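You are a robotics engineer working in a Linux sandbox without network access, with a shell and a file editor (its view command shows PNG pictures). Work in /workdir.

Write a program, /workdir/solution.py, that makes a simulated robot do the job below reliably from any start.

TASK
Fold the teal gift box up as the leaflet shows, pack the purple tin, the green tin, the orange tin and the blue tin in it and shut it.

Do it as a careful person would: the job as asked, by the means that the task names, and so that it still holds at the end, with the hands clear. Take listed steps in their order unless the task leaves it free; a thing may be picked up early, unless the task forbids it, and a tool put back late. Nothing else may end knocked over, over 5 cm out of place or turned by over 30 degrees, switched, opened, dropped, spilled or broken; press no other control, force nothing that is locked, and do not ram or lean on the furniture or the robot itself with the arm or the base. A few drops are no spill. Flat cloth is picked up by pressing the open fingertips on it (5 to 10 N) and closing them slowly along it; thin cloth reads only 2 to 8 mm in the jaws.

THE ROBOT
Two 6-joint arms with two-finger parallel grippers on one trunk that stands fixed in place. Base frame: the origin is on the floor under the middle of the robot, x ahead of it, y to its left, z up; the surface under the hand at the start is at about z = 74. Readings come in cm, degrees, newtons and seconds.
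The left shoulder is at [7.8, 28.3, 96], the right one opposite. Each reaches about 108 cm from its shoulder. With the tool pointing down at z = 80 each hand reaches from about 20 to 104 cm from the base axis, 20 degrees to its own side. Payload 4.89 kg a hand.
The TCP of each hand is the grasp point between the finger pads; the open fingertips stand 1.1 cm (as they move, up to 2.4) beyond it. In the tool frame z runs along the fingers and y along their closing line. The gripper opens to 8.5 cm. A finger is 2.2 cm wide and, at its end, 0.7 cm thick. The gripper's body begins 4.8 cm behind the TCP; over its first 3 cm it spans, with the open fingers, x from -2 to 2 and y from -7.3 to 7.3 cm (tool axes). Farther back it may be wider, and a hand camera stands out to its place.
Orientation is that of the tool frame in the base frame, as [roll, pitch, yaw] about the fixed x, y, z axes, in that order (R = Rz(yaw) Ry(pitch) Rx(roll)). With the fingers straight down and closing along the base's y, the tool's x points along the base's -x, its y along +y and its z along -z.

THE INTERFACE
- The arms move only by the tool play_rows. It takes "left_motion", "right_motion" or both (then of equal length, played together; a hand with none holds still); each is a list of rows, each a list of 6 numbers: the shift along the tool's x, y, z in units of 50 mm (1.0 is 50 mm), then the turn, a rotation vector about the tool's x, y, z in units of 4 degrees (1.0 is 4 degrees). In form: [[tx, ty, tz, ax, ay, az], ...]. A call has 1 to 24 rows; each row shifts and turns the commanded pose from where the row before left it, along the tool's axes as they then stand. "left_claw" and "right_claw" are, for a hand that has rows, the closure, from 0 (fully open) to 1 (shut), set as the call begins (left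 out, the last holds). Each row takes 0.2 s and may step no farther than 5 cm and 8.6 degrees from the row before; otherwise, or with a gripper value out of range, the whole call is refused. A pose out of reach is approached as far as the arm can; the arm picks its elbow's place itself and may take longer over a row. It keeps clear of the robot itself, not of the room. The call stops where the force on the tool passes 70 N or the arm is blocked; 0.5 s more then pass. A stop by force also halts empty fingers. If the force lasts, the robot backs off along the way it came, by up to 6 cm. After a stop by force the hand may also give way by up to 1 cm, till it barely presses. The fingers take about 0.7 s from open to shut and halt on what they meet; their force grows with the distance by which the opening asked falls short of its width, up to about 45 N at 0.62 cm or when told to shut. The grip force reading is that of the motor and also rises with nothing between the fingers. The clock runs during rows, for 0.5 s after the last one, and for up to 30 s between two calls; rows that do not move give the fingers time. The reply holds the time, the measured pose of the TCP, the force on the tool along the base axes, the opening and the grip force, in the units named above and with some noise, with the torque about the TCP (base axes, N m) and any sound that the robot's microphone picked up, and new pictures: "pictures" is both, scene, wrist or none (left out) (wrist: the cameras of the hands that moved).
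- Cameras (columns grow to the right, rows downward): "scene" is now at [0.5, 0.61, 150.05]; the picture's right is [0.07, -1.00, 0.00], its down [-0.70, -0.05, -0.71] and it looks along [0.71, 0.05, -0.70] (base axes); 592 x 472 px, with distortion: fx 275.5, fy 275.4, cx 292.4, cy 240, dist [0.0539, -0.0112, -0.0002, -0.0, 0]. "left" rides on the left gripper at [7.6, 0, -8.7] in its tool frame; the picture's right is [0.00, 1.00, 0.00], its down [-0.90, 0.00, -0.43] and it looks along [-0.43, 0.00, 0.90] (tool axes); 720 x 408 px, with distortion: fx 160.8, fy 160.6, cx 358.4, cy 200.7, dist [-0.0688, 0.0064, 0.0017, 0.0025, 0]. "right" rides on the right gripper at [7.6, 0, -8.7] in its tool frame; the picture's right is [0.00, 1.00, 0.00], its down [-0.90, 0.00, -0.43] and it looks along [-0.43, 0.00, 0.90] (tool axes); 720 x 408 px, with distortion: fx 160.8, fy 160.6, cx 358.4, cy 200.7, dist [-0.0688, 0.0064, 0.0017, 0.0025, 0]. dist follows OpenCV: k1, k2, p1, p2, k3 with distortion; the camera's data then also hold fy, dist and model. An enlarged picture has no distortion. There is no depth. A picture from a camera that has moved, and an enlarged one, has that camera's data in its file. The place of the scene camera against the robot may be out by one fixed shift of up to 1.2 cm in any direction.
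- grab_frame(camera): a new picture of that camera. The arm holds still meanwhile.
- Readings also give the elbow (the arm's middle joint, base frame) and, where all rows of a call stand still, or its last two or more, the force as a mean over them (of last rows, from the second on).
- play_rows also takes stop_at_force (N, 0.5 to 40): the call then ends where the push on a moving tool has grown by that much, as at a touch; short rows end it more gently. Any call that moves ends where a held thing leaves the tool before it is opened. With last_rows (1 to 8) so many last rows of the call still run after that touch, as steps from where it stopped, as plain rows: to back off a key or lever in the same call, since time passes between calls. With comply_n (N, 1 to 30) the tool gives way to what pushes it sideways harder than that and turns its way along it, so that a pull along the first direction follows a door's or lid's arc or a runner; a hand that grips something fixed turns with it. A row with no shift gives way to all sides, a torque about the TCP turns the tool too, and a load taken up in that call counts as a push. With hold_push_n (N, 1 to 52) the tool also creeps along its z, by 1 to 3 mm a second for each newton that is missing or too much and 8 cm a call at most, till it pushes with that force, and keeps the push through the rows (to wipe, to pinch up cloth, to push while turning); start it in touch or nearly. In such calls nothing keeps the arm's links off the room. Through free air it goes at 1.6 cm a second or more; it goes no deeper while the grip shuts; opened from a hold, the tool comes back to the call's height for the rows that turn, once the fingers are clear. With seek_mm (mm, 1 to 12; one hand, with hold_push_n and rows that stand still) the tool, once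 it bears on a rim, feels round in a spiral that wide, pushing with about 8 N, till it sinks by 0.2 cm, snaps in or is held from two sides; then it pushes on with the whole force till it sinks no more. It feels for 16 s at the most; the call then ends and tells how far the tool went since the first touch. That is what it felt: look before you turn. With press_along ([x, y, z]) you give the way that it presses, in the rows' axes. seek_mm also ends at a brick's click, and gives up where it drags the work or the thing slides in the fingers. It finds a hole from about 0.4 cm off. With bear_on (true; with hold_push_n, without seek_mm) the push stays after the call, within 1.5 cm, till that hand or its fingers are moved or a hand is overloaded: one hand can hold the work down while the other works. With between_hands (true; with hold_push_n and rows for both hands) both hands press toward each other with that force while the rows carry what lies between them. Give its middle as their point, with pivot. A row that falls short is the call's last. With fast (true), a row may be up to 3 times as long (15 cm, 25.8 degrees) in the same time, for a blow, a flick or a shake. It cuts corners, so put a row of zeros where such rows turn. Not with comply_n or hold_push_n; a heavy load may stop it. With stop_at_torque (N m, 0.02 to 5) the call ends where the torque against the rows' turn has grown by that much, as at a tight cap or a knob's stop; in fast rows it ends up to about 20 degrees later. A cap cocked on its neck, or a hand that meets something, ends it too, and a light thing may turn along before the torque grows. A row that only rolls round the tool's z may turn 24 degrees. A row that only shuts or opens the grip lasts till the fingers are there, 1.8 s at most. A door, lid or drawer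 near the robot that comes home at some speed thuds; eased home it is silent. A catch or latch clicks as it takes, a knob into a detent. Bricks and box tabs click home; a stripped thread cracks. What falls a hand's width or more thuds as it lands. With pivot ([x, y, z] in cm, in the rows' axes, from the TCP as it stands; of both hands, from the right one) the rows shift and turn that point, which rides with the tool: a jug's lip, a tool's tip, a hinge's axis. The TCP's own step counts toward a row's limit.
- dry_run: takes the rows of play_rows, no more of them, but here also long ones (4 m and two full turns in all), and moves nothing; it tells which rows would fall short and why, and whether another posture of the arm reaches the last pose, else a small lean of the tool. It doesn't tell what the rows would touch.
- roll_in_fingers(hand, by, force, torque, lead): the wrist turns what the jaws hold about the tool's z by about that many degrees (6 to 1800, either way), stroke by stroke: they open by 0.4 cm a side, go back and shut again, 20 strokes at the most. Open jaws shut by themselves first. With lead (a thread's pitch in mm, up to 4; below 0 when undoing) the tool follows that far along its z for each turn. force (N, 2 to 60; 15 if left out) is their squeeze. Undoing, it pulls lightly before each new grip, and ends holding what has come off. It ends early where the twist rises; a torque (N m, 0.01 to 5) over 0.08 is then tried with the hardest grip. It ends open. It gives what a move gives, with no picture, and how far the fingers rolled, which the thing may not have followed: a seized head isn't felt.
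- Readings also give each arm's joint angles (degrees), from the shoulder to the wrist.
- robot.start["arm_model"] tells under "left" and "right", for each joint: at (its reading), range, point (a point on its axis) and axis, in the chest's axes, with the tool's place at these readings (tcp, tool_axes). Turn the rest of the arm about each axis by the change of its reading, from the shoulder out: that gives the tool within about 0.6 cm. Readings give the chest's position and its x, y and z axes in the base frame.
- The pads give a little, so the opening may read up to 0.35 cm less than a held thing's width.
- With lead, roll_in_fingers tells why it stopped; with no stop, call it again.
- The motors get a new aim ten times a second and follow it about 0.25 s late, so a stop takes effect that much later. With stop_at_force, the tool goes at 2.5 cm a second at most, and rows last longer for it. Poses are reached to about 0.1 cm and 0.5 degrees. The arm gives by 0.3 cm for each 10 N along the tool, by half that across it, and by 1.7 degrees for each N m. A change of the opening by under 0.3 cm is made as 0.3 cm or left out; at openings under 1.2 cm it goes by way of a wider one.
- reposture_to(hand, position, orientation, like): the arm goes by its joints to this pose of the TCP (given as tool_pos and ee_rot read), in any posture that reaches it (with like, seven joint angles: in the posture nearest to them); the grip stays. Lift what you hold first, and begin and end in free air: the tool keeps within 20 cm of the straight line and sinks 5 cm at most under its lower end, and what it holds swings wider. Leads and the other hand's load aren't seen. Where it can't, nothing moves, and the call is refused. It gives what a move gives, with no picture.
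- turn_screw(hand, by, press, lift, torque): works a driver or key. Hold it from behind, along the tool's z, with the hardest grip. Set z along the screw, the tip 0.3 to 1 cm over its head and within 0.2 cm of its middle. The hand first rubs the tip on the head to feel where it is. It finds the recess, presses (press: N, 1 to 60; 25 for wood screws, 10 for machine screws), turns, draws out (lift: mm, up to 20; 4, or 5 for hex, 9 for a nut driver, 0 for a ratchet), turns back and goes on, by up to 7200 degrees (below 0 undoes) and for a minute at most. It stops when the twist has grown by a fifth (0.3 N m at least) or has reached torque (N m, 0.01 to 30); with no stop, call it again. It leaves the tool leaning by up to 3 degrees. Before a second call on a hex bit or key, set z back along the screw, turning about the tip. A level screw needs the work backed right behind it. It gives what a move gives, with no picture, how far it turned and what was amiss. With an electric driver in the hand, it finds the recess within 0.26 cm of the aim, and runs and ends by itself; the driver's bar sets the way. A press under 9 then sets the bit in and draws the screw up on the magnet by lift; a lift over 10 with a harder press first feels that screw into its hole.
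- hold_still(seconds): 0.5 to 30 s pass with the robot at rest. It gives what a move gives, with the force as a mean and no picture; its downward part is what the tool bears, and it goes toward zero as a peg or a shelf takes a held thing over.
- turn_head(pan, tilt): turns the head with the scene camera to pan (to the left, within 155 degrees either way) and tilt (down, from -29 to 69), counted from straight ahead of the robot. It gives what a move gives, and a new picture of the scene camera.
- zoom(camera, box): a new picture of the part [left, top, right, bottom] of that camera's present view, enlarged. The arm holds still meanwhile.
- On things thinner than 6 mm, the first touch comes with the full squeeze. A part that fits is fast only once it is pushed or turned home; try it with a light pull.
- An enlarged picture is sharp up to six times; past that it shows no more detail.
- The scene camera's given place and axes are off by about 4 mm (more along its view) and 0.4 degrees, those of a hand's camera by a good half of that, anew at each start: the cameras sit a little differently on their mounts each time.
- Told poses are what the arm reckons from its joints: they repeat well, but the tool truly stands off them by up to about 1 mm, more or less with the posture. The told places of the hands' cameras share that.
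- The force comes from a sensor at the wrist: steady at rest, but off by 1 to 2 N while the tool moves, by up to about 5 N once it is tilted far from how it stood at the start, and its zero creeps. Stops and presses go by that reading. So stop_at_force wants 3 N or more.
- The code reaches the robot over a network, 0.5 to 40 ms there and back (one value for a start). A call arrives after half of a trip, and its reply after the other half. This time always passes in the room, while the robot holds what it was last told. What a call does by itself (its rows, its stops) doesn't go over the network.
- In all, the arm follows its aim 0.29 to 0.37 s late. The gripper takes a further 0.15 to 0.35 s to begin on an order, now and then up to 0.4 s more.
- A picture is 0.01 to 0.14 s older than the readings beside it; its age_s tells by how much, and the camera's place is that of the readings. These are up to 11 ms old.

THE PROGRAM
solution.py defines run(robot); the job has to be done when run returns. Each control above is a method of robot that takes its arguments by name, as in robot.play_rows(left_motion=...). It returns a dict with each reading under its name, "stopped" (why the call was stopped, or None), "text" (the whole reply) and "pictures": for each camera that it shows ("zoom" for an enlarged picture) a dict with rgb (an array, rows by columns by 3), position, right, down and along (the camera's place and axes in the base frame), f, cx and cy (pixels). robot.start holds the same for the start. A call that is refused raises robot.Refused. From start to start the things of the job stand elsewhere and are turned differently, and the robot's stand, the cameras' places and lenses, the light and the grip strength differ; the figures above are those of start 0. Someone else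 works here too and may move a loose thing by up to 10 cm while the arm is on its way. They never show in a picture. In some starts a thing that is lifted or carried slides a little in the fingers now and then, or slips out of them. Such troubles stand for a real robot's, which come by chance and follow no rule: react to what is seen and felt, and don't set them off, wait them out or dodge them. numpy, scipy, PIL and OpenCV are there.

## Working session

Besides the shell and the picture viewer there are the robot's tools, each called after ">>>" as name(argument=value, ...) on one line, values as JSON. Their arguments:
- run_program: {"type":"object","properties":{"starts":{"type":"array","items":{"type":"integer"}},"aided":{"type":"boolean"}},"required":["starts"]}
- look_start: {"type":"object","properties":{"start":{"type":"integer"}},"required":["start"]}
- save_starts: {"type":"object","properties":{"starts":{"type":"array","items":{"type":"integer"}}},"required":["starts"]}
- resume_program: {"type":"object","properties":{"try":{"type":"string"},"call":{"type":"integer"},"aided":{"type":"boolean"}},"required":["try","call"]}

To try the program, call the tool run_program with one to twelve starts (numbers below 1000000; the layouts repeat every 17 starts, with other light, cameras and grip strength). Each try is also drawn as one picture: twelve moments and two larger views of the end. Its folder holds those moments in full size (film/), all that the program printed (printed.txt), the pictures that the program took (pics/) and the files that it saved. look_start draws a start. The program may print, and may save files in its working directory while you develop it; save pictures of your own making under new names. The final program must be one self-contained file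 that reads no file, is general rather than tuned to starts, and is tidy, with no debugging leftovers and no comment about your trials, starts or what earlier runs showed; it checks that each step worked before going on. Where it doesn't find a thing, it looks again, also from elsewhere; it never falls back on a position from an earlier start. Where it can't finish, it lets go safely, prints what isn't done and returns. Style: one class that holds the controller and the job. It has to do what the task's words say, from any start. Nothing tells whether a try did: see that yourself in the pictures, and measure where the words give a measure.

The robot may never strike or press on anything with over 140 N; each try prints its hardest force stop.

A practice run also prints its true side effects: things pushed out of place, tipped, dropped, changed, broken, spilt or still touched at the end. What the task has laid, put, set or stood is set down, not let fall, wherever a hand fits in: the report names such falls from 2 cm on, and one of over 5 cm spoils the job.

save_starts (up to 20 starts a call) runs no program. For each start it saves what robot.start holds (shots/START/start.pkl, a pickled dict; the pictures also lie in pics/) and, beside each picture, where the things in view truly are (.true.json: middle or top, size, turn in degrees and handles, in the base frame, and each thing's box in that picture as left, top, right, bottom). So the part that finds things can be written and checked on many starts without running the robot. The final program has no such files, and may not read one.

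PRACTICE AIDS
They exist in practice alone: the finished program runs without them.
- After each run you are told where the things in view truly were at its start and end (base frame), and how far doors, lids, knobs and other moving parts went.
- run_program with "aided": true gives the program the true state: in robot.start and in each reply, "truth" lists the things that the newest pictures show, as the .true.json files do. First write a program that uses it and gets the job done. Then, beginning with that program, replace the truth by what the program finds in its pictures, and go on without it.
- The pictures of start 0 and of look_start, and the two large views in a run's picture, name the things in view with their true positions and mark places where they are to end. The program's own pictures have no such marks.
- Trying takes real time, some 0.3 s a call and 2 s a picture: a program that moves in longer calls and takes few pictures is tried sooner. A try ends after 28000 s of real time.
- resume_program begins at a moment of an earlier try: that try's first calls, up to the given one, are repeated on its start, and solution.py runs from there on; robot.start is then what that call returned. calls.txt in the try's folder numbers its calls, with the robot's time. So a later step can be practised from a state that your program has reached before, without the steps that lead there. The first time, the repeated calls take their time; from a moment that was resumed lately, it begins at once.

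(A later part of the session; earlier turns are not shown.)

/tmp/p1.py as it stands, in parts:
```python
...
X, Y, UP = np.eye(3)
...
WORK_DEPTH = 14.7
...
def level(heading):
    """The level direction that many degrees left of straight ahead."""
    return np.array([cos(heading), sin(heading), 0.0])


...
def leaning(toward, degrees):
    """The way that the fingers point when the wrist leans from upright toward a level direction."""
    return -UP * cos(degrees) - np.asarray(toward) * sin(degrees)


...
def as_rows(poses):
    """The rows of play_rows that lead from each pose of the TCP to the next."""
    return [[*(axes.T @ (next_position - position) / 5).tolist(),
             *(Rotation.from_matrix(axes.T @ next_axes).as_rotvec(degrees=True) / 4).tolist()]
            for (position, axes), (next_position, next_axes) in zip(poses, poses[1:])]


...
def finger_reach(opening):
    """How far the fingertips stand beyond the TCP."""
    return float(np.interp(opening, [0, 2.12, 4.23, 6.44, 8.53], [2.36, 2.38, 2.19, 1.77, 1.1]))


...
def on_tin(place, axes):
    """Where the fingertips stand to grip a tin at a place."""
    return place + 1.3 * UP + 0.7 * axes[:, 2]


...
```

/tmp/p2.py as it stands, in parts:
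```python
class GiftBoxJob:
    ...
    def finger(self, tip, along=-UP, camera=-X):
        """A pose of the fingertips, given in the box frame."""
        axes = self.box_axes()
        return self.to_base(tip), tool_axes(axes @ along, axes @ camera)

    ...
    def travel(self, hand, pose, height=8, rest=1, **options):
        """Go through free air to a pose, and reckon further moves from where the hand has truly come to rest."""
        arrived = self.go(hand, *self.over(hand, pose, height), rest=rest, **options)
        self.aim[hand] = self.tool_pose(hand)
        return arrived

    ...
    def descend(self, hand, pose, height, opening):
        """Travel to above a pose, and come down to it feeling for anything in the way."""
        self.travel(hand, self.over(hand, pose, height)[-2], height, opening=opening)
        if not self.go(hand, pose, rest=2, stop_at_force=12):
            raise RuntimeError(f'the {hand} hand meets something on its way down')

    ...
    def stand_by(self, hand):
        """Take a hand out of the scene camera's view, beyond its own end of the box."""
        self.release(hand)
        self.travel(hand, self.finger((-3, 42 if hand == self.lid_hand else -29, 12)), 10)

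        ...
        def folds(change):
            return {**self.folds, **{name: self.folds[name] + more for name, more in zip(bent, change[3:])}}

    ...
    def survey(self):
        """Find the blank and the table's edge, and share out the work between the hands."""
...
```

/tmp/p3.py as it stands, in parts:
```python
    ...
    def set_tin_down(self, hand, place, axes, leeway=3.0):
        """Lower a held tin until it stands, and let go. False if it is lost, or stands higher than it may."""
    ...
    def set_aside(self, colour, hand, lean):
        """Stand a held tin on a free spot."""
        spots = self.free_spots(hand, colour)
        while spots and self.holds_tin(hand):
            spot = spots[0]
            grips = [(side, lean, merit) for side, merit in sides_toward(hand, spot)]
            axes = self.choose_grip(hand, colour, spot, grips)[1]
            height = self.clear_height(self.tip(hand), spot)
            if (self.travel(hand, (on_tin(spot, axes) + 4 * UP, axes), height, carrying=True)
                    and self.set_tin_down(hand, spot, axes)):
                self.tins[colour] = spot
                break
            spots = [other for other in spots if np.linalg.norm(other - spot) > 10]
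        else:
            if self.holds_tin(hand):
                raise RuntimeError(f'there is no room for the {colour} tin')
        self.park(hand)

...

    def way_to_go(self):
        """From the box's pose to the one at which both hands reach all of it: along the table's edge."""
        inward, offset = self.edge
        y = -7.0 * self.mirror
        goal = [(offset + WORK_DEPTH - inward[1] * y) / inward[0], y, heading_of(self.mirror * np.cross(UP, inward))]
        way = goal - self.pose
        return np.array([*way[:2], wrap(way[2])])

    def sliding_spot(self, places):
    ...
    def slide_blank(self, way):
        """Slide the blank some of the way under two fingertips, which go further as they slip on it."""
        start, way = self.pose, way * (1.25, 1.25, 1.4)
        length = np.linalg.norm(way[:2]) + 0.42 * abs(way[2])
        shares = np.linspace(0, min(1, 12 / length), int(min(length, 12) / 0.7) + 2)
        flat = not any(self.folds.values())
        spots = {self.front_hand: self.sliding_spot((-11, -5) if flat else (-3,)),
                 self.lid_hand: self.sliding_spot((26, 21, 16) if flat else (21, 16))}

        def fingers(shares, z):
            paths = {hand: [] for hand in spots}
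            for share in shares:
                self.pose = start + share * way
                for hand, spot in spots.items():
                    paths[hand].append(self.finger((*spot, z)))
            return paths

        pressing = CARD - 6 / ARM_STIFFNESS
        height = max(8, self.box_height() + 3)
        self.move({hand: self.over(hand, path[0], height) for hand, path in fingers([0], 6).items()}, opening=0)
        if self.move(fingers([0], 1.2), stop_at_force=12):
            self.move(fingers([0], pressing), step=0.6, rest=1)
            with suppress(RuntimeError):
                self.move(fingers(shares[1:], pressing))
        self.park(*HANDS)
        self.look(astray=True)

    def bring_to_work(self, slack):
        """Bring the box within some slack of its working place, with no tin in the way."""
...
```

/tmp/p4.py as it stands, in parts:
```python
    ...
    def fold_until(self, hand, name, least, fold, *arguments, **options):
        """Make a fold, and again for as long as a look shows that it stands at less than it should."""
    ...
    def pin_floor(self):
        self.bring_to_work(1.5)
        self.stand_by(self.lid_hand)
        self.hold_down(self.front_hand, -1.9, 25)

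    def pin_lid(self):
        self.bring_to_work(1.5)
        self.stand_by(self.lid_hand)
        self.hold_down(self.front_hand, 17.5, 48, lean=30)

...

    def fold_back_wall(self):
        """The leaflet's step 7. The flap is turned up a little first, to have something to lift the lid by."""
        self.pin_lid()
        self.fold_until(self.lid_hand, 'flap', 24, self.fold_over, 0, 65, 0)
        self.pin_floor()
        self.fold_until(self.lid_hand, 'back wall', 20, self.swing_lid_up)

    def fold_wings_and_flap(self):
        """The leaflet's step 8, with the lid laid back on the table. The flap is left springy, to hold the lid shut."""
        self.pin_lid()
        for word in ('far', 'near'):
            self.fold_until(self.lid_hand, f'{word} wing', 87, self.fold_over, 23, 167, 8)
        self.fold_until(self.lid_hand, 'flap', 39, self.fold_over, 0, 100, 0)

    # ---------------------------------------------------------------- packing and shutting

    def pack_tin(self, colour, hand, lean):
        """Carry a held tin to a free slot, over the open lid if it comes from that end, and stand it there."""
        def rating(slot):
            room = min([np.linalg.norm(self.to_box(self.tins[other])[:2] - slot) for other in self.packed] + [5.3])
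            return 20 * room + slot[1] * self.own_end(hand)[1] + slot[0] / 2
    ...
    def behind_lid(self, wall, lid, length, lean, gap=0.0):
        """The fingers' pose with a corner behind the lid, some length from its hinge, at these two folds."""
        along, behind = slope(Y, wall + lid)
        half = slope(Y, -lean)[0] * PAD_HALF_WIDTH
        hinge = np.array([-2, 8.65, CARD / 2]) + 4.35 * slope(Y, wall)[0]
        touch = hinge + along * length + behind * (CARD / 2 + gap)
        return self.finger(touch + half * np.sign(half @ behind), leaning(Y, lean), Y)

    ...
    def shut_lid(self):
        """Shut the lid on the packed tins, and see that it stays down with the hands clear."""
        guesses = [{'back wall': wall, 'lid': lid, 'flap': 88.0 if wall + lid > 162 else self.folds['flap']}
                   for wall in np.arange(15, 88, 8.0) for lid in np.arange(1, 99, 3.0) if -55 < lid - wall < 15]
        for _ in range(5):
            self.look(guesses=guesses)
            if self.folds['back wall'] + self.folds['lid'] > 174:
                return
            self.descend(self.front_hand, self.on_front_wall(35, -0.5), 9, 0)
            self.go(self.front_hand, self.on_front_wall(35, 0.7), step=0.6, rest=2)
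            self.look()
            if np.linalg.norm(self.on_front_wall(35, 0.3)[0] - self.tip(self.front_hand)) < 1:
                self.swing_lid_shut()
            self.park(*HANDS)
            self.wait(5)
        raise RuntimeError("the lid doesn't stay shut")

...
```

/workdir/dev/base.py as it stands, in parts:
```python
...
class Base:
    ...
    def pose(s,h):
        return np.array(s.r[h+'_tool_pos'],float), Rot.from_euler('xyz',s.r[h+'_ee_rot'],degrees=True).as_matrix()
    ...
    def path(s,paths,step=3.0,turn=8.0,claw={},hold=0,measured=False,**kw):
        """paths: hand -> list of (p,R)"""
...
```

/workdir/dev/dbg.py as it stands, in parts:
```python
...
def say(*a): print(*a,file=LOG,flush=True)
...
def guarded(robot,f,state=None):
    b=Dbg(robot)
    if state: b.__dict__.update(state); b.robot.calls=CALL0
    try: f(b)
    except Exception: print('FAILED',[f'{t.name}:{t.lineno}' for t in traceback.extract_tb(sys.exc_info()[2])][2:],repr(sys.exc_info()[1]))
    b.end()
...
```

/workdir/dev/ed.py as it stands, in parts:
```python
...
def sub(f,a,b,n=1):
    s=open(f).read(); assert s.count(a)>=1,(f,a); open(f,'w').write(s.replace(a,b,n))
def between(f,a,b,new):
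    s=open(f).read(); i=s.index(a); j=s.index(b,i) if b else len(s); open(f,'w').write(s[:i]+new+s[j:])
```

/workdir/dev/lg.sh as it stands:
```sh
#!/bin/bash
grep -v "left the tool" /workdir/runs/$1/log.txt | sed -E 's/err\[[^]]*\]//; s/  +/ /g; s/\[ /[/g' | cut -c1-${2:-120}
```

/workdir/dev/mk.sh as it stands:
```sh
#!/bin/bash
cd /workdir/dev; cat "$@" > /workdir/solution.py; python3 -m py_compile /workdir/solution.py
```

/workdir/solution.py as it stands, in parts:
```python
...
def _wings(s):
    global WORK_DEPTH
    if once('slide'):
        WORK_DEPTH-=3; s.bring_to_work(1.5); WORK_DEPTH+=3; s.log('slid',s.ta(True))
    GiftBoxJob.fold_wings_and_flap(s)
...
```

>>> run_program(starts=[42,43,44,50], aided=true)

```text
start 42: the program ran to its end; ended at 850 s after 428 calls; force stops 0; side effects: none; picture: runs/148_start42/film.png
truly, at the start (base frame, cm): teal gift box middle [79.2, -15.5, 74.1], turned 22.0 degrees; purple tin middle [68.1, -38.1, 75.1], turned -109.0 degrees; teal gift box inside top [79.1, -15.3, 74.3], turned 22.0 degrees; green tin middle [70.5, 23.7, 75.1], turned 29.0 degrees; orange tin middle [93.4, -38.6, 75.1], turned -25.0 degrees; blue tin middle [81.1, 29.6, 75.1], turned 25.0 degrees; teal gift box left front ear middle [73.7, -29.5, 74.1], turned to -0.0 degrees (shut 90.0, open 0.0); teal gift box left side middle [69.6, -19.2, 74.1], turned to 0.0 degrees (shut 90.0, open 0.0); teal gift box front wall middle [83.2, -25.5, 74.1], turned to -0.0 degrees (shut 90.0, open 0.0); teal gift box wall top middle [84.1, -27.8, 74.1], turned to 0.0 degrees (shut 90.0, open 0.0); teal gift box left back ear middle [65.7, -9.2, 74.1], turned to 0.0 degrees (shut 90.0, open 0.0); teal gift box inner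 wall middle [85.0, -30.1, 74.1], turned to 0.0 degrees (shut 90.0, open 0.0); teal gift box lid flap middle [67.8, 13.4, 74.1], turned to 0.0 degrees (shut 90.0, open 0.0); teal gift box back wall middle [75.2, -5.4, 74.1], turned to -0.0 degrees (shut 90.0, open 0.0); teal gift box left lid wing middle [62.6, 1.0, 74.1], turned to 0.0 degrees (shut 90.0, open 0.0); teal gift box right front ear middle [92.8, -21.9, 74.1], turned to -0.0 degrees (shut 90.0, open 0.0)
truly, at the end (base frame, cm): teal gift box middle [70.2, -6.8, 74.1], turned 2.0 degrees; purple tin middle [73.3, -9.6, 75.4], turned -156.0 degrees; teal gift box inside top [70.2, -6.6, 74.3], turned 2.0 degrees; green tin middle [73.3, -3.4, 75.4], turned 96.0 degrees; orange tin middle [66.9, -10.2, 75.4], turned 20.0 degrees; blue tin middle [67.0, -3.7, 75.4], turned -9.0 degrees
truly, parts that move: teal gift box left front ear turns from 90 (shut) to 0 (open) degrees: -0 at the start, -12.8 to 159.3 on the way, 89.5 at the end; teal gift box left side turns from 90 (shut) to 0 (open) degrees: 0 at the start, 0 to 140.5 on the way, 89.1 at the end; teal gift box front wall turns from 90 (shut) to 0 (open) degrees: -0 at the start, -0.2 to 93.7 on the way, 89.3 at the end; teal gift box wall top turns from 90 (shut) to 0 (open) degrees: 0 at the start, 0 to 97.8 on the way, 90.2 at the end; teal gift box left back ear turns from 90 (shut) to 0 (open) degrees: 0 at the start, -12.8 to 152.3 on the way, 87 at the end; teal gift box inner wall turns from 90 (shut) to 0 (open) degrees: 0 at the start, 0 to 108.8 on the way, 88.9 at the end; teal gift box lid flap turns from 90 (shut) to 0 (open) degrees: 0 at the start, 0 to 99.9 on the way, 50.8 at the end; teal gift box back wall turns from 90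 (shut) to 0 (open) degrees: -0 at the start, -0.2 to 81.4 on the way, 4.2 at the end
_wings: forced
The box is folded, packed and shut.
nS89 fS89 nFe90 fFe90 FW89 WT90 IW89 nBe87 fBe86 nW95 fW94 fl51 BW4

start 43: the program ran to its end; ended at 763 s after 367 calls; force stops 0; side effects: none; picture: runs/148_start43/film.png
truly, at the start (base frame, cm): teal gift box middle [73.8, 3.3, 74.1], turned 172.0 degrees; purple tin middle [80.6, -37.0, 75.1], turned 118.0 degrees; teal gift box inside top [73.8, 3.1, 74.3], turned 172.0 degrees; green tin middle [77.3, 30.3, 75.1], turned -110.0 degrees; orange tin middle [68.4, -39.8, 75.1], turned 86.0 degrees; blue tin middle [95.5, 27.4, 75.1], turned -130.0 degrees; teal gift box right lid wing middle [61.6, -16.6, 74.1], turned to 0.0 degrees (shut 90.0, open 0.0); teal gift box lid flap middle [69.5, -27.4, 74.1], turned to 0.0 degrees (shut 90.0, open 0.0); teal gift box lid middle [70.9, -17.6, 74.1], turned to 0.0 degrees (shut 90.0, open 0.0); teal gift box right back ear middle [62.1, -6.0, 74.1], turned to 0.0 degrees (shut 90.0, open 0.0); teal gift box right front ear middle [65.1, 15.6, 74.1], turned to -0.0 degrees (shut 90.0, open 0.0); teal gift box back wall middle [72.3, -7.4, 74.1], turned to -0.0 degrees (shut 90.0, open 0.0); teal gift box left lid wing middle [80.1, -19.2, 74.1], turned to 0.0 degrees (shut 90.0, open 0.0); teal gift box wall top middle [75.6, 16.5, 74.1], turned to -0.0 degrees (shut 90.0, open 0.0); teal gift box inner wall middle [76.0, 18.9, 74.1], turned to 0.0 degrees (shut 90.0, open 0.0); teal gift box front wall middle [75.3, 14.0, 74.1], turned to -0.0 degrees (shut 90.0, open 0.0)
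truly, at the end (base frame, cm): teal gift box middle [70.2, 7.0, 74.1], turned -179.0 degrees; purple tin middle [73.6, 3.4, 75.4], turned 71.0 degrees; teal gift box inside top [70.2, 6.8, 74.3], turned -179.0 degrees; green tin middle [73.5, 10.2, 75.4], turned -55.0 degrees; orange tin middle [67.3, 3.7, 75.4], turned 128.0 degrees; blue tin middle [67.1, 9.6, 75.4], turned -165.0 degrees
truly, parts that move: teal gift box right lid wing turns from 90 (shut) to 0 (open) degrees: 0 at the start, 0 to 159.3 on the way, 94.8 at the end; teal gift box lid flap turns from 90 (shut) to 0 (open) degrees: 0 at the start, 0 to 92.8 on the way, 46.9 at the end; teal gift box lid turns from 90 (shut) to 0 (open) degrees: 0 at the start, -3 to 0.3 on the way, -0.7 at the end; teal gift box right back ear turns from 90 (shut) to 0 (open) degrees: 0 at the start, -12.7 to 149.6 on the way, 85.7 at the end; teal gift box right front ear turns from 90 (shut) to 0 (open) degrees: -0 at the start, -12.7 to 161.9 on the way, 89.5 at the end; teal gift box back wall turns from 90 (shut) to 0 (open) degrees: -0 at the start, -0.2 to 83.8 on the way, 4.4 at the end; teal gift box left lid wing turns from 90 (shut) to 0 (open) degrees: 0 at the start, 0 to 159.2 on the way, 94.6 at the end; teal gift box wall top turns from 90 (shut) to 0 (open) degrees: -0 at the start, -0 to 97.8 on the way, 90.5 at the end
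_wings: forced
The box is folded, packed and shut.
nS89 fS89 nFe90 fFe90 FW89 WT90 IW89 nBe86 fBe84 nW95 fW95 fl47 BW4

start 44: the program ran to its end; ended at 753 s after 368 calls; force stops 0; side effects: none; picture: runs/148_start44/film.png
truly, at the start (base frame, cm): teal gift box middle [74.5, -9.8, 74.1], turned 9.0 degrees; purple tin middle [76.2, -33.6, 75.1], turned -42.0 degrees; teal gift box inside top [74.5, -9.6, 74.3], turned 9.0 degrees; green tin middle [87.7, 28.8, 75.1], turned 72.0 degrees; orange tin middle [87.8, -34.6, 75.1], turned 175.0 degrees; blue tin middle [90.6, 18.8, 75.1], turned -74.0 degrees; teal gift box left front ear middle [66.0, -22.2, 74.1], turned to -0.0 degrees (shut 90.0, open 0.0); teal gift box lid flap middle [69.9, 20.9, 74.1], turned to 0.0 degrees (shut 90.0, open 0.0); teal gift box left lid wing middle [62.0, 10.0, 74.1], turned to 0.0 degrees (shut 90.0, open 0.0); teal gift box inner wall middle [76.9, -25.3, 74.1], turned to 0.0 degrees (shut 90.0, open 0.0); teal gift box lid middle [71.3, 11.1, 74.1], turned to 0.0 degrees (shut 90.0, open 0.0); teal gift box wall top middle [76.5, -22.9, 74.1], turned to 0.0 degrees (shut 90.0, open 0.0); teal gift box front wall middle [76.1, -20.5, 74.1], turned to -0.0 degrees (shut 90.0, open 0.0); teal gift box left side middle [64.3, -11.3, 74.1], turned to 0.0 degrees (shut 90.0, open 0.0); teal gift box right lid wing middle [80.5, 12.8, 74.1], turned to 0.0 degrees (shut 90.0, open 0.0); teal gift box left back ear middle [62.7, -0.7, 74.1], turned to 0.0 degrees (shut 90.0, open 0.0)
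truly, at the end (base frame, cm): teal gift box middle [70.5, -6.8, 74.1], turned 2.0 degrees; purple tin middle [73.3, -9.5, 75.4], turned -93.0 degrees; teal gift box inside top [70.5, -6.6, 74.3], turned 2.0 degrees; green tin middle [73.7, -3.5, 75.4], turned 128.0 degrees; orange tin middle [67.1, -10.1, 75.4], turned -144.0 degrees; blue tin middle [67.4, -3.8, 75.4], turned -101.0 degrees
truly, parts that move: teal gift box left front ear turns from 90 (shut) to 0 (open) degrees: -0 at the start, -13.6 to 160.3 on the way, 89.5 at the end; teal gift box lid flap turns from 90 (shut) to 0 (open) degrees: 0 at the start, 0 to 99.6 on the way, 50.6 at the end; teal gift box left lid wing turns from 90 (shut) to 0 (open) degrees: 0 at the start, 0 to 161.7 on the way, 96.3 at the end; teal gift box inner wall turns from 90 (shut) to 0 (open) degrees: 0 at the start, 0 to 109.2 on the way, 89 at the end; teal gift box lid turns from 90 (shut) to 0 (open) degrees: 0 at the start, -2.9 to 0.3 on the way, -0.7 at the end; teal gift box wall top turns from 90 (shut) to 0 (open) degrees: 0 at the start, 0 to 97.7 on the way, 90.1 at the end; teal gift box front wall turns from 90 (shut) to 0 (open) degrees: -0 at the start, -0.2 to 94.3 on the way, 89.3 at the end; teal gift box left side turns from 90 (shut) to 0 (open) degrees: 0 at the start, 0 to 140.9 on the way, 89.1 at the end
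_wings: forced
The box is folded, packed and shut.
nS89 fS89 nFe90 fFe90 FW89 WT90 IW89 nBe86 fBe86 nW96 fW96 fl51 BW4

start 50: the program ran to its end; ended at 672 s after 356 calls; force stops 0; side effects: none; picture: runs/148_start50/film.png
truly, at the start (base frame, cm): teal gift box middle [72.5, 7.2, 74.1], turned 86.0 degrees; purple tin middle [65.1, -11.7, 75.1], turned 47.0 degrees; teal gift box inside top [72.4, 7.2, 74.3], turned 86.0 degrees; green tin middle [89.9, 27.4, 75.1], turned 61.0 degrees; orange tin middle [57.3, -17.6, 75.1], turned 119.0 degrees; blue tin middle [104.9, 23.8, 75.1], turned 132.0 degrees; teal gift box right back ear middle [62.6, 18.3, 74.1], turned to 0.0 degrees (shut 90.0, open 0.0); teal gift box right side middle [73.3, 17.5, 74.1], turned to 0.0 degrees (shut 90.0, open 0.0); teal gift box right lid wing middle [51.9, 18.2, 74.1], turned to 0.0 degrees (shut 90.0, open 0.0); teal gift box left back ear middle [61.0, -2.2, 74.1], turned to 0.0 degrees (shut 90.0, open 0.0); teal gift box back wall middle [61.7, 8.0, 74.1], turned to -0.0 degrees (shut 90.0, open 0.0); teal gift box left side middle [71.7, -3.1, 74.1], turned to 0.0 degrees (shut 90.0, open 0.0); teal gift box lid middle [51.5, 8.9, 74.1], turned to -0.0 degrees (shut 90.0, open 0.0); teal gift box left lid wing middle [50.5, -0.5, 74.1], turned to 0.0 degrees (shut 90.0, open 0.0); teal gift box right front ear middle [84.3, 16.6, 74.1], turned to -0.0 degrees (shut 90.0, open 0.0); teal gift box left front ear middle [82.7, -3.9, 74.1], turned to -0.0 degrees (shut 90.0, open 0.0)
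truly, at the end (base frame, cm): teal gift box middle [65.4, 6.9, 74.1], turned 135.0 degrees; purple tin middle [47.5, -29.8, 75.1], turned 36.0 degrees; teal gift box inside top [65.2, 6.8, 74.3], turned 135.0 degrees; green tin middle [89.9, 27.4, 75.1], turned 61.0 degrees; orange tin middle [38.4, -26.1, 75.1], turned 120.0 degrees; blue tin middle [104.9, 23.8, 75.1], turned 132.0 degrees
truly, parts that move: teal gift box right back ear turns from 90 (shut) to 0 (open) degrees: 0 at the start, -13.8 to 150.6 on the way, 86.4 at the end; teal gift box right side turns from 90 (shut) to 0 (open) degrees: 0 at the start, 0 to 141 on the way, 89.1 at the end; teal gift box right lid wing turns from 90 (shut) to 0 (open) degrees: 0 at the start, 0 to 0.6 on the way, 0.6 at the end; teal gift box left back ear turns from 90 (shut) to 0 (open) degrees: 0 at the start, -22.6 to 148.7 on the way, 86 at the end; teal gift box back wall turns from 90 (shut) to 0 (open) degrees: -0 at the start, -0.2 to 83.9 on the way, 33.7 at the end; teal gift box left side turns from 90 (shut) to 0 (open) degrees: 0 at the start, 0 to 144.1 on the way, 89.1 at the end; teal gift box lid turns from 90 (shut) to 0 (open) degrees: -0 at the start, -0.8 to 0.2 on the way, -0.1 at the end; teal gift box left lid wing turns from 90 (shut) to 0 (open) degrees: 0 at the start, 0 to 0.4 on the way, 0.4 at the end
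_wings: a pose is out of reach
_wings: a pose is out of reach
_wings: a pose is out of reach
_wings: a pose is out of reach
Not done: folding the lid's wings and flap, packing the tins, shutting the lid.
nS89 fS89 nFe90 fFe90 FW89 WT90 IW88 nBe86 fBe86 fl29 BW34
```

```bash
cd /workdir; for s in 42 50; do echo "== $s"; dev/lg.sh 148_start$s 170 | sed -n '/<< fold_back_ears/,$p' | grep -vE "scores|examine|pick|crack"; done
```

```text
== 42
[203 420s] << fold_back_ears True
[210 432s] look [71.32 -7.01 90.97] s0.89 
[222 459s] look [71.35 -7.03 90.93] s0.89 fl28/30
[229 472s] look [71.39 -7.01 90.99] s0.91 
[236 492s] look [71.42 -7.01 90.98] s0.90 BW0/0
[243 511s] look [71.46 -7.03 91.09] s0.90 BW34/33
[243 511s] << fold_back_wall True
[248 518s] tin green [69.86 29.40] true [69.9, 29.7, 75.1]
[267 549s] look [71.46 -7.07 91.07] s0.90 
[271 549s] slide [-4.05 0.07 0.00]
[278 565s] look [68.22 -6.96 92.15] s0.90 
[282 565s] slid nS89 fS89 nFe90 fFe90 FW89 WT90 IW89 nBe87 fBe86 fl30
[286 565s] slide [2.19 -0.04 0.00]
[293 580s] look [70.05 -7.00 91.86] s0.91 
[302 595s] look [70.09 -6.96 91.76] s0.89 
[316 633s] look [70.13 -6.92 91.96] s0.89 fW95/94
[316 633s] TROUBLE ['_wings:1672', 'fold_wings_and_flap:1395', '_until:1666'] RuntimeError('forced')
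[322 643s] look [70.09 -6.97 91.87] s0.91 
[331 658s] look [70.16 -6.93 91.90] s0.89 
[344 694s] look [70.22 -6.91 91.71] s0.90 nW95/95
[351 710s] look [70.25 -6.92 91.71] s0.89 fl50/51
[351 710s] << _wings True
[355 718s] look [70.19 -6.95 91.74] s0.91 
[373 750s] look [70.19 -6.95 91.71] s0.91 
[391 783s] look [70.19 -6.96 91.74] s0.90 
[409 816s] look [70.19 -6.96 91.73] s0.91 
[427 850s] look [70.19 -6.95 91.72] s0.91 
[427 850s] << pack_tins True
[428 850s] look [70.16 -6.98 91.52] s0.72 fl88/51 BW92/4 lid87/0
[428 850s] << shut_lid True
[428 850s] end nS89 fS89 nFe90 fFe90 FW89 WT90 IW89 nBe87 fBe86 nW95 fW94 fl51 BW4
== 50
[217 449s] << fold_back_ears True
[224 463s] look [64.88 6.82 224.94] s0.87 
[236 488s] look [65.13 7.01 225.00] s0.87 fl30/28
[243 501s] look [65.18 7.00 224.96] s0.90 
 ["right hand out of reach, approached as far as the arm can: row 7 (row 7: the arm would meet the robot's body; short by 1.2 cm and 8.0 degrees)"]
[249 508s] look [65.18 7.00 224.95] s0.90 BW0/0
[256 527s] look [65.28 7.04 225.06] s0.87 BW34/34
[256 527s] << fold_back_wall True
 ["right hand out of reach, approached as far as the arm can: row 1 (row 1: the arm would meet the robot's body; short by 0.4 cm and 0.0 degrees)"]
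[276 555s] TROUBLE ['_wings:1671', 'bring_to_work:1135', 'clear_the_way:1077', 'set_aside:1062', 'set_tin_down:1018', 'go:629', 'move:1595', 'move:618'] RuntimeError('a p
[285 571s] look [65.30 7.05 225.05] s0.87 
 ["right hand out of reach, approached as far as the arm can: row 3 (row 3: the arm would meet the robot's body; short by 0.4 cm and 0.0 degrees)"]
[300 588s] TROUBLE ['_wings:1672', 'fold_wings_and_flap:1393', 'pin_lid:1359', 'bring_to_work:1135', 'clear_the_way:1077', 'set_aside:1061', 'travel:651', 'go:629', 'move
[309 604s] look [65.29 7.06 225.06] s0.88 
 ["right hand out of reach, approached as far as the arm can: row 3 (row 3: the arm would meet the robot's body; short by 0.4 cm and 0.0 degrees)"]
[324 621s] TROUBLE ['_wings:1672', 'fold_wings_and_flap:1393', 'pin_lid:1359', 'bring_to_work:1135', 'clear_the_way:1077', 'set_aside:1061', 'travel:651', 'go:629', 'move
[333 638s] look [65.31 7.06 225.05] s0.86 
 ["right hand out of reach, approached as far as the arm can: row 3 (row 3: the arm would meet the robot's body; short by 0.5 cm and 0.0 degrees)"]
[348 654s] TROUBLE ['_wings:1672', 'fold_wings_and_flap:1393', 'pin_lid:1359', 'bring_to_work:1135', 'clear_the_way:1077', 'set_aside:1061', 'travel:651', 'go:629', 'move
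[356 672s] << _wings False
[356 672s] end nS89 fS89 nFe90 fFe90 FW89 WT90 IW88 nBe86 fBe86 fl29 BW34
```

```bash
cd /workdir/dev; cat > /tmp/e.py <<'EOF'
import sys; sys.path.insert(0,'/workdir/dev')
from ed import *
between('p4.py','    def fold_back_wall(','    # ---------------------------------------------------------------- packing','''    def fold_back_wall(self):
        """The leaflet's step 7. The flap is turned up a little first, to have something to lift the lid by."""
        if self.folds['flap'] < 24:
            self.pin_lid()
            self.fold_until(self.lid_hand, 'flap', 24, self.fold_over, 0, 65, 0)
        self.pin_floor()
        self.fold_until(self.lid_hand, 'back wall', 18, self.swing_lid_up)

    def fold_wings_and_flap(self):
        """The leaflet's step 8, with the lid laid back on the table; the back wall is raised again if it stays down.

        The flap is left springy, so that it holds the lid shut.
        """
        self.pin_lid()
        for word in ('far', 'near'):
            self.fold_until(self.lid_hand, f'{word} wing', 87, self.fold_over, 23, 167, 8)
        self.fold_until(self.lid_hand, 'flap', 39, self.fold_over, 0, 100, 0)
        self.fold_back_wall()

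''')
sub('p4.py','for wall in np.arange(15, 88, 8.0)','for wall in np.arange(-1, 88, 8.0)')
sub('p4.py','''                return
            self.descend(self.front_hand, self.on_front_wall''','''                return
            if self.folds['back wall'] + self.folds['lid'] < 12:
                raise RuntimeError('the lid lies too flat to be swung over')
            self.descend(self.front_hand, self.on_front_wall''')
sub('p3.py','''            if (self.travel(hand, (on_tin(spot, axes) + 4 * UP, axes), height, carrying=True)
                    and self.set_tin_down(hand, spot, axes)):
                self.tins[colour] = spot
                break
''','''            with suppress(RuntimeError):
                if (self.travel(hand, (on_tin(spot, axes) + 4 * UP, axes), height, carrying=True)
                        and self.set_tin_down(hand, spot, axes)):
                    self.tins[colour] = spot
                    break
''')
EOF
python3 /tmp/e.py; cp r.py rfault.py; cat > r.py <<'EOF'
def run(robot):
    def f(b):
        b.survey(); b.pose=b.pose+b.way_to_go(); h=b.lid_hand; say('goal',b.pose)
        b.stand_by(h)
        def test(name,pose,opening):
            tip,axes=pose
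            rows=as_rows([b.aim[h],(tip+8*UP-axes[:,2]*finger_reach(opening),axes),(tip-axes[:,2]*finger_reach(opening),axes)])
            r=b.robot.r.dry_run(**{f'{h}_motion':rows}); say(name,r['text'][:150].replace('\n',' '))
        for lean in (45,40):
            for d in (0,1,2,3,4):
                test(f'hook {lean} +{d}',b.finger((0,31.44+d,3.46),leaning(Y,lean)),7.5)
            for d in (0,1,2,3,4):
                tip,axes=b.behind_lid(24,0,19,lean,1.5)
                test(f'lid {lean} +{d}',(tip+d*level(b.pose[2]),axes),0)
    guarded(robot,f)
EOF
./mk.sh p1.py p2.py p3.py p4.py dbg.py r.py
```

```text
(no output)
```

>>> run_program(starts=[50], aided=true)

```text
start 50: the program ran to its end; ended at 40 s after 38 calls; force stops 0; side effects: none; picture: runs/149_start50/film.png
truly, at the start (base frame, cm): teal gift box middle [72.5, 7.2, 74.1], turned 86.0 degrees; purple tin middle [65.1, -11.7, 75.1], turned 47.0 degrees; teal gift box inside top [72.4, 7.2, 74.3], turned 86.0 degrees; green tin middle [89.9, 27.4, 75.1], turned 61.0 degrees; orange tin middle [57.3, -17.6, 75.1], turned 119.0 degrees; blue tin middle [104.9, 23.8, 75.1], turned 132.0 degrees; teal gift box right back ear middle [62.6, 18.3, 74.1], turned to 0.0 degrees (shut 90.0, open 0.0); teal gift box right side middle [73.3, 17.5, 74.1], turned to 0.0 degrees (shut 90.0, open 0.0); teal gift box right lid wing middle [51.9, 18.2, 74.1], turned to 0.0 degrees (shut 90.0, open 0.0); teal gift box left back ear middle [61.0, -2.2, 74.1], turned to 0.0 degrees (shut 90.0, open 0.0); teal gift box back wall middle [61.7, 8.0, 74.1], turned to -0.0 degrees (shut 90.0, open 0.0); teal gift box left side middle [71.7, -3.1, 74.1], turned to 0.0 degrees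 (shut 90.0, open 0.0); teal gift box lid middle [51.5, 8.9, 74.1], turned to -0.0 degrees (shut 90.0, open 0.0); teal gift box left lid wing middle [50.5, -0.5, 74.1], turned to 0.0 degrees (shut 90.0, open 0.0); teal gift box right front ear middle [84.3, 16.6, 74.1], turned to -0.0 degrees (shut 90.0, open 0.0); teal gift box left front ear middle [82.7, -3.9, 74.1], turned to -0.0 degrees (shut 90.0, open 0.0)
truly, at the end (base frame, cm): teal gift box middle [72.5, 7.2, 74.1], turned 86.0 degrees; purple tin middle [65.1, -11.7, 75.1], turned 47.0 degrees; teal gift box inside top [72.4, 7.2, 74.3], turned 86.0 degrees; green tin middle [89.9, 27.4, 75.1], turned 61.0 degrees; orange tin middle [57.3, -17.6, 75.1], turned 119.0 degrees; blue tin middle [104.9, 23.8, 75.1], turned 132.0 degrees; teal gift box left lid wing middle [50.5, -0.5, 74.1], turned to 0.0 degrees (shut 90.0, open 0.0); teal gift box lid flap middle [41.7, 9.6, 74.1], turned to -0.0 degrees (shut 90.0, open 0.0); teal gift box left back ear middle [61.0, -2.2, 74.2], turned to 0.0 degrees (shut 90.0, open 0.0); teal gift box lid middle [51.5, 8.9, 74.1], turned to -0.0 degrees (shut 90.0, open 0.0); teal gift box back wall middle [61.7, 8.0, 74.1], turned to 0.0 degrees (shut 90.0, open 0.0)
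truly, parts that move: teal gift box right back ear turns from 90 (shut) to 0 (open) degrees: 0 at the start, 0 to 0 on the way, 0 at the end; teal gift box right side turns from 90 (shut) to 0 (open) degrees: 0 at the start, 0 to 0 on the way, 0 at the end; teal gift box right lid wing turns from 90 (shut) to 0 (open) degrees: 0 at the start, 0 to 0 on the way, 0 at the end; teal gift box left back ear turns from 90 (shut) to 0 (open) degrees: 0 at the start, 0 to 0 on the way, 0 at the end; teal gift box back wall turns from 90 (shut) to 0 (open) degrees: -0 at the start, -0 to -0 on the way, 0 at the end; teal gift box left side turns from 90 (shut) to 0 (open) degrees: 0 at the start, 0 to 0 on the way, 0 at the end; teal gift box lid turns from 90 (shut) to 0 (open) degrees: -0 at the start, -0 to -0 on the way, -0 at the end; teal gift box left lid wing turns from 90 (shut) to 0 (open) degrees: 0 at the start, 0 to 0 on the way, 0 at the end
```

```bash
cd /workdir; dev/lg.sh 149_start50 200; grep -hE "tin (purple|orange)|slide|look" runs/147_start33/log.txt | head -30 | cut -c1-90; grep -h "look" runs/0[69]*_start{16,33,50}/log.txt 2>/dev/null | grep "BW" | cut -c1-60 | head
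```

```text
goal [64.19 7.00 225.00]
hook 45 +0 every row is in reach
hook 45 +1 right hand would fall short: row 1, 2 (row 1: the arm would meet the robot's body; short by 1.5 cm and 8.0 degrees; no clear posture reaches the last 
hook 45 +2 right hand would fall short: row 1, 2 (row 1: the arm would meet the robot's body; short by 2.0 cm and 11.0 degrees; no clear posture reaches the last
hook 45 +3 right hand would fall short: row 1, 2 (row 1: the arm would meet the robot's body; short by 2.0 cm and 13.0 degrees; no clear posture reaches the last
hook 45 +4 right hand would fall short: row 1, 2 (row 1: the arm would meet the robot's body; short by 2.1 cm and 15.0 degrees; no clear posture reaches the last
lid 45 +0 right hand would fall short: row 2 (row 2: the arm would meet the robot's body; short by 7.5 cm and 0.0 degrees; no clear posture reaches the last pos
lid 45 +1 right hand would fall short: row 1, 2 (row 1: the arm would meet the robot's body; short by 1.4 cm and 15.0 degrees; no clear posture reaches the last
lid 45 +2 right hand would fall short: row 1, 2 (row 1: the arm would meet the robot's body; short by 1.8 cm and 22.0 degrees; no clear posture reaches the last
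lid 45 +3 right hand would fall short: row 1, 2 (row 1: the arm would meet the robot's body; short by 2.0 cm and 27.0 degrees; another posture of the arm reache
lid 45 +4 right hand would fall short: row 1, 2 (row 1: the arm would meet the robot's body; short by 2.0 cm and 31.0 degrees; another posture of the arm reache
hook 40 +0 every row is in reach
hook 40 +1 every row is in reach
hook 40 +2 right hand would fall short: row 1, 2 (row 1: the arm would meet the robot's body; short by 0.4 cm and 2.0 degrees; another posture of the arm reaches
hook 40 +3 right hand would fall short: row 1, 2 (row 1: the arm would meet the robot's body; short by 1.0 cm and 6.0 degrees; no clear posture reaches the last 
hook 40 +4 right hand would fall short: row 1, 2 (row 1: the arm would meet the robot's body; short by 1.3 cm and 8.0 degrees; no clear posture reaches the last 
lid 40 +0 every row is in reach
lid 40 +1 right hand would fall short: row 2 (row 2: the arm would meet the robot's body; short by 4.4 cm and 0.0 degrees; no clear posture reaches the last pos
lid 40 +2 right hand would fall short: row 2 (row 2: the arm would meet the robot's body; short by 6.9 cm and 0.0 degrees; no clear posture reaches the last pos
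lid 40 +3 right hand would fall short: row 1, 2 (row 1: the arm would meet the robot's body; short by 0.3 cm and 4.0 degrees; no clear posture reaches the last 
lid 40 +4 right hand would fall short: row 1, 2 (row 1: the arm would meet the robot's body; short by 1.1 cm and 15.0 degrees; another posture of the arm reache
[18 40s] scores 
[18 40s] end 
[20 36s] tin purple [ 65.26 -11.85] true [65.1, -11.7, 75.1]
[23 36s] tin orange [ 57.45 -17.69] true [57.3, -17.6, 75.1]
[52 90s] look [ 72.49   7.12 175.59] err[-0.01 -0.08 -0.41] s0.91 
[53 90s] tin purple [ 58.88 -12.21] true [58.7, -12.0, 75.1]
[73 123s] look [ 72.49   7.13 175.59] err[-0.01 -0.07 -0.41] s0.91 
[80 123s] slide [-7.88 -0.13 49.41]
[88 143s] look [ 70.11   7.12 192.38] err[-0.09 -0.08  0.38] s0.91 
[95 143s] slide [-5.51 -0.12 32.62]
[102 162s] look [ 67.76   6.95 209.34] err[-0.04 -0.15  0.34] s0.88 
[109 162s] slide [-3.15  0.05 15.66]
[116 182s] look [ 65.15   6.93 225.59] err[-0.05 -0.17  0.59] s0.90 
[128 197s] look [ 65.19   6.95 225.59] err[-0.01 -0.15  0.59] s0.85 
[142 235s] look [ 65.18   7.06 225.82] err[-0.02 -0.14 -0.18] s0.83 fS84/83
[150 254s] look [ 65.34   6.94 225.40] err[-0.06 -0.16  0.40] s0.81 nS6/6
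[166 293s] look [ 65.47   6.84 225.26] err[-0.03 -0.16  0.26] s0.80 nS83/85
[172 310s] look [ 65.47   6.84 225.32] err[-0.03 -0.16  0.32] s0.81 fFe94/92
[178 326s] look [ 65.47   6.84 225.36] err[-0.03 -0.16  0.36] s0.79 nFe96/92
[215 408s] look [ 65.47   6.87 225.47] err[-0.03 -0.13  0.47] s0.82 
[222 426s] look [ 65.38   6.80 225.43] err[-0.02 -0.20  0.43] s0.87 
[228 444s] look [ 65.41   6.80 225.44] err[-0.09 -0.20  0.44] s0.90 nBe90/86
[234 461s] look [ 65.44   6.82 225.45] err[-0.06 -0.18  0.45] s0.90 fBe88/86
[241 474s] look [ 65.41   6.82 225.48] err[-0.09 -0.18  0.48] s0.88 
[253 500s] look [ 65.57   6.95 225.56] err[-0.13 -0.15  0.56] s0.88 fl29/28
[260 513s] look [ 65.61   6.96 225.56] err[-0.09 -0.14  0.56] s0.90 
[267 532s] look [ 65.71   6.99 225.70] err[ 0.01 -0.11  0.70] s0.87 BW34/34
[274 546s] look [ 65.67   6.86 225.48] err[0.77 0.56 0.48] s0.88 BW0/28
[288 583s] look [ 65.69   6.88 225.49] err[0.69 0.58 0.49] s0.88 fW97/96 BW0/28
[301 619s] look [ 65.80   6.90 226.03] err[0.70 0.60 0.03] s0.88 nW95/95 BW0/28
[308 635s] look [ 65.83   6.89 226.01] err[0.73 0.59 0.01] s0.89 fl48/48 BW0/28
[313 645s] look [ 65.87   7.05 226.07] err[-0.03 -0.05  0.07] s0.86 
[266 574s] look [ 65.71   7.11 225.62] err[0.01 0.11 0.62] s
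[270 584s] look [ 65.74   7.11 225.59] err[0.04 0.11 0.59] s
[356 738s] look [ 65.73   7.11 225.52] err[0.03 0.11 0.52] s
[372 785s] look [ 65.66   7.13 225.25] err[-0.04  0.13  0.25
[313 665s] look [ 65.25   7.07 224.42] err[-0.05  0.07  0.42
[317 674s] look [ 65.26   7.10 224.39] err[-0.04  0.10  0.39
[410 842s] look [ 65.27   7.09 224.32] err[-0.03  0.09  0.32
[426 888s] look [ 65.18   7.10 224.03] err[-0.02  0.20  0.03
```

```bash
cd /workdir/dev; cat > /tmp/e.py <<'EOF'
import sys; sys.path.insert(0,'/workdir/dev')
from ed import *
between('p3.py','    def way_to_go(','        goal = [','''    def way_to_go(self):
        """From the box's pose to the one at which both hands reach all of it: along the table's edge.

        Where the edge runs aslant, that place lies further along it, to keep the wrists off the robot's trunk.
        """
        inward, offset = self.edge
        y = -7.0 * self.mirror - 5 * inward[1]
''')
sub('rfault.py',"WORK_DEPTH-=3; s.bring_to_work(1.5); WORK_DEPTH+=3;","WORK_DEPTH+=2.8; s.bring_to_work(1.5); WORK_DEPTH-=2.8;")
EOF
python3 /tmp/e.py; ./mk.sh p1.py p2.py p3.py p4.py dbg.py rfault.py
```

```text
(no output)
```

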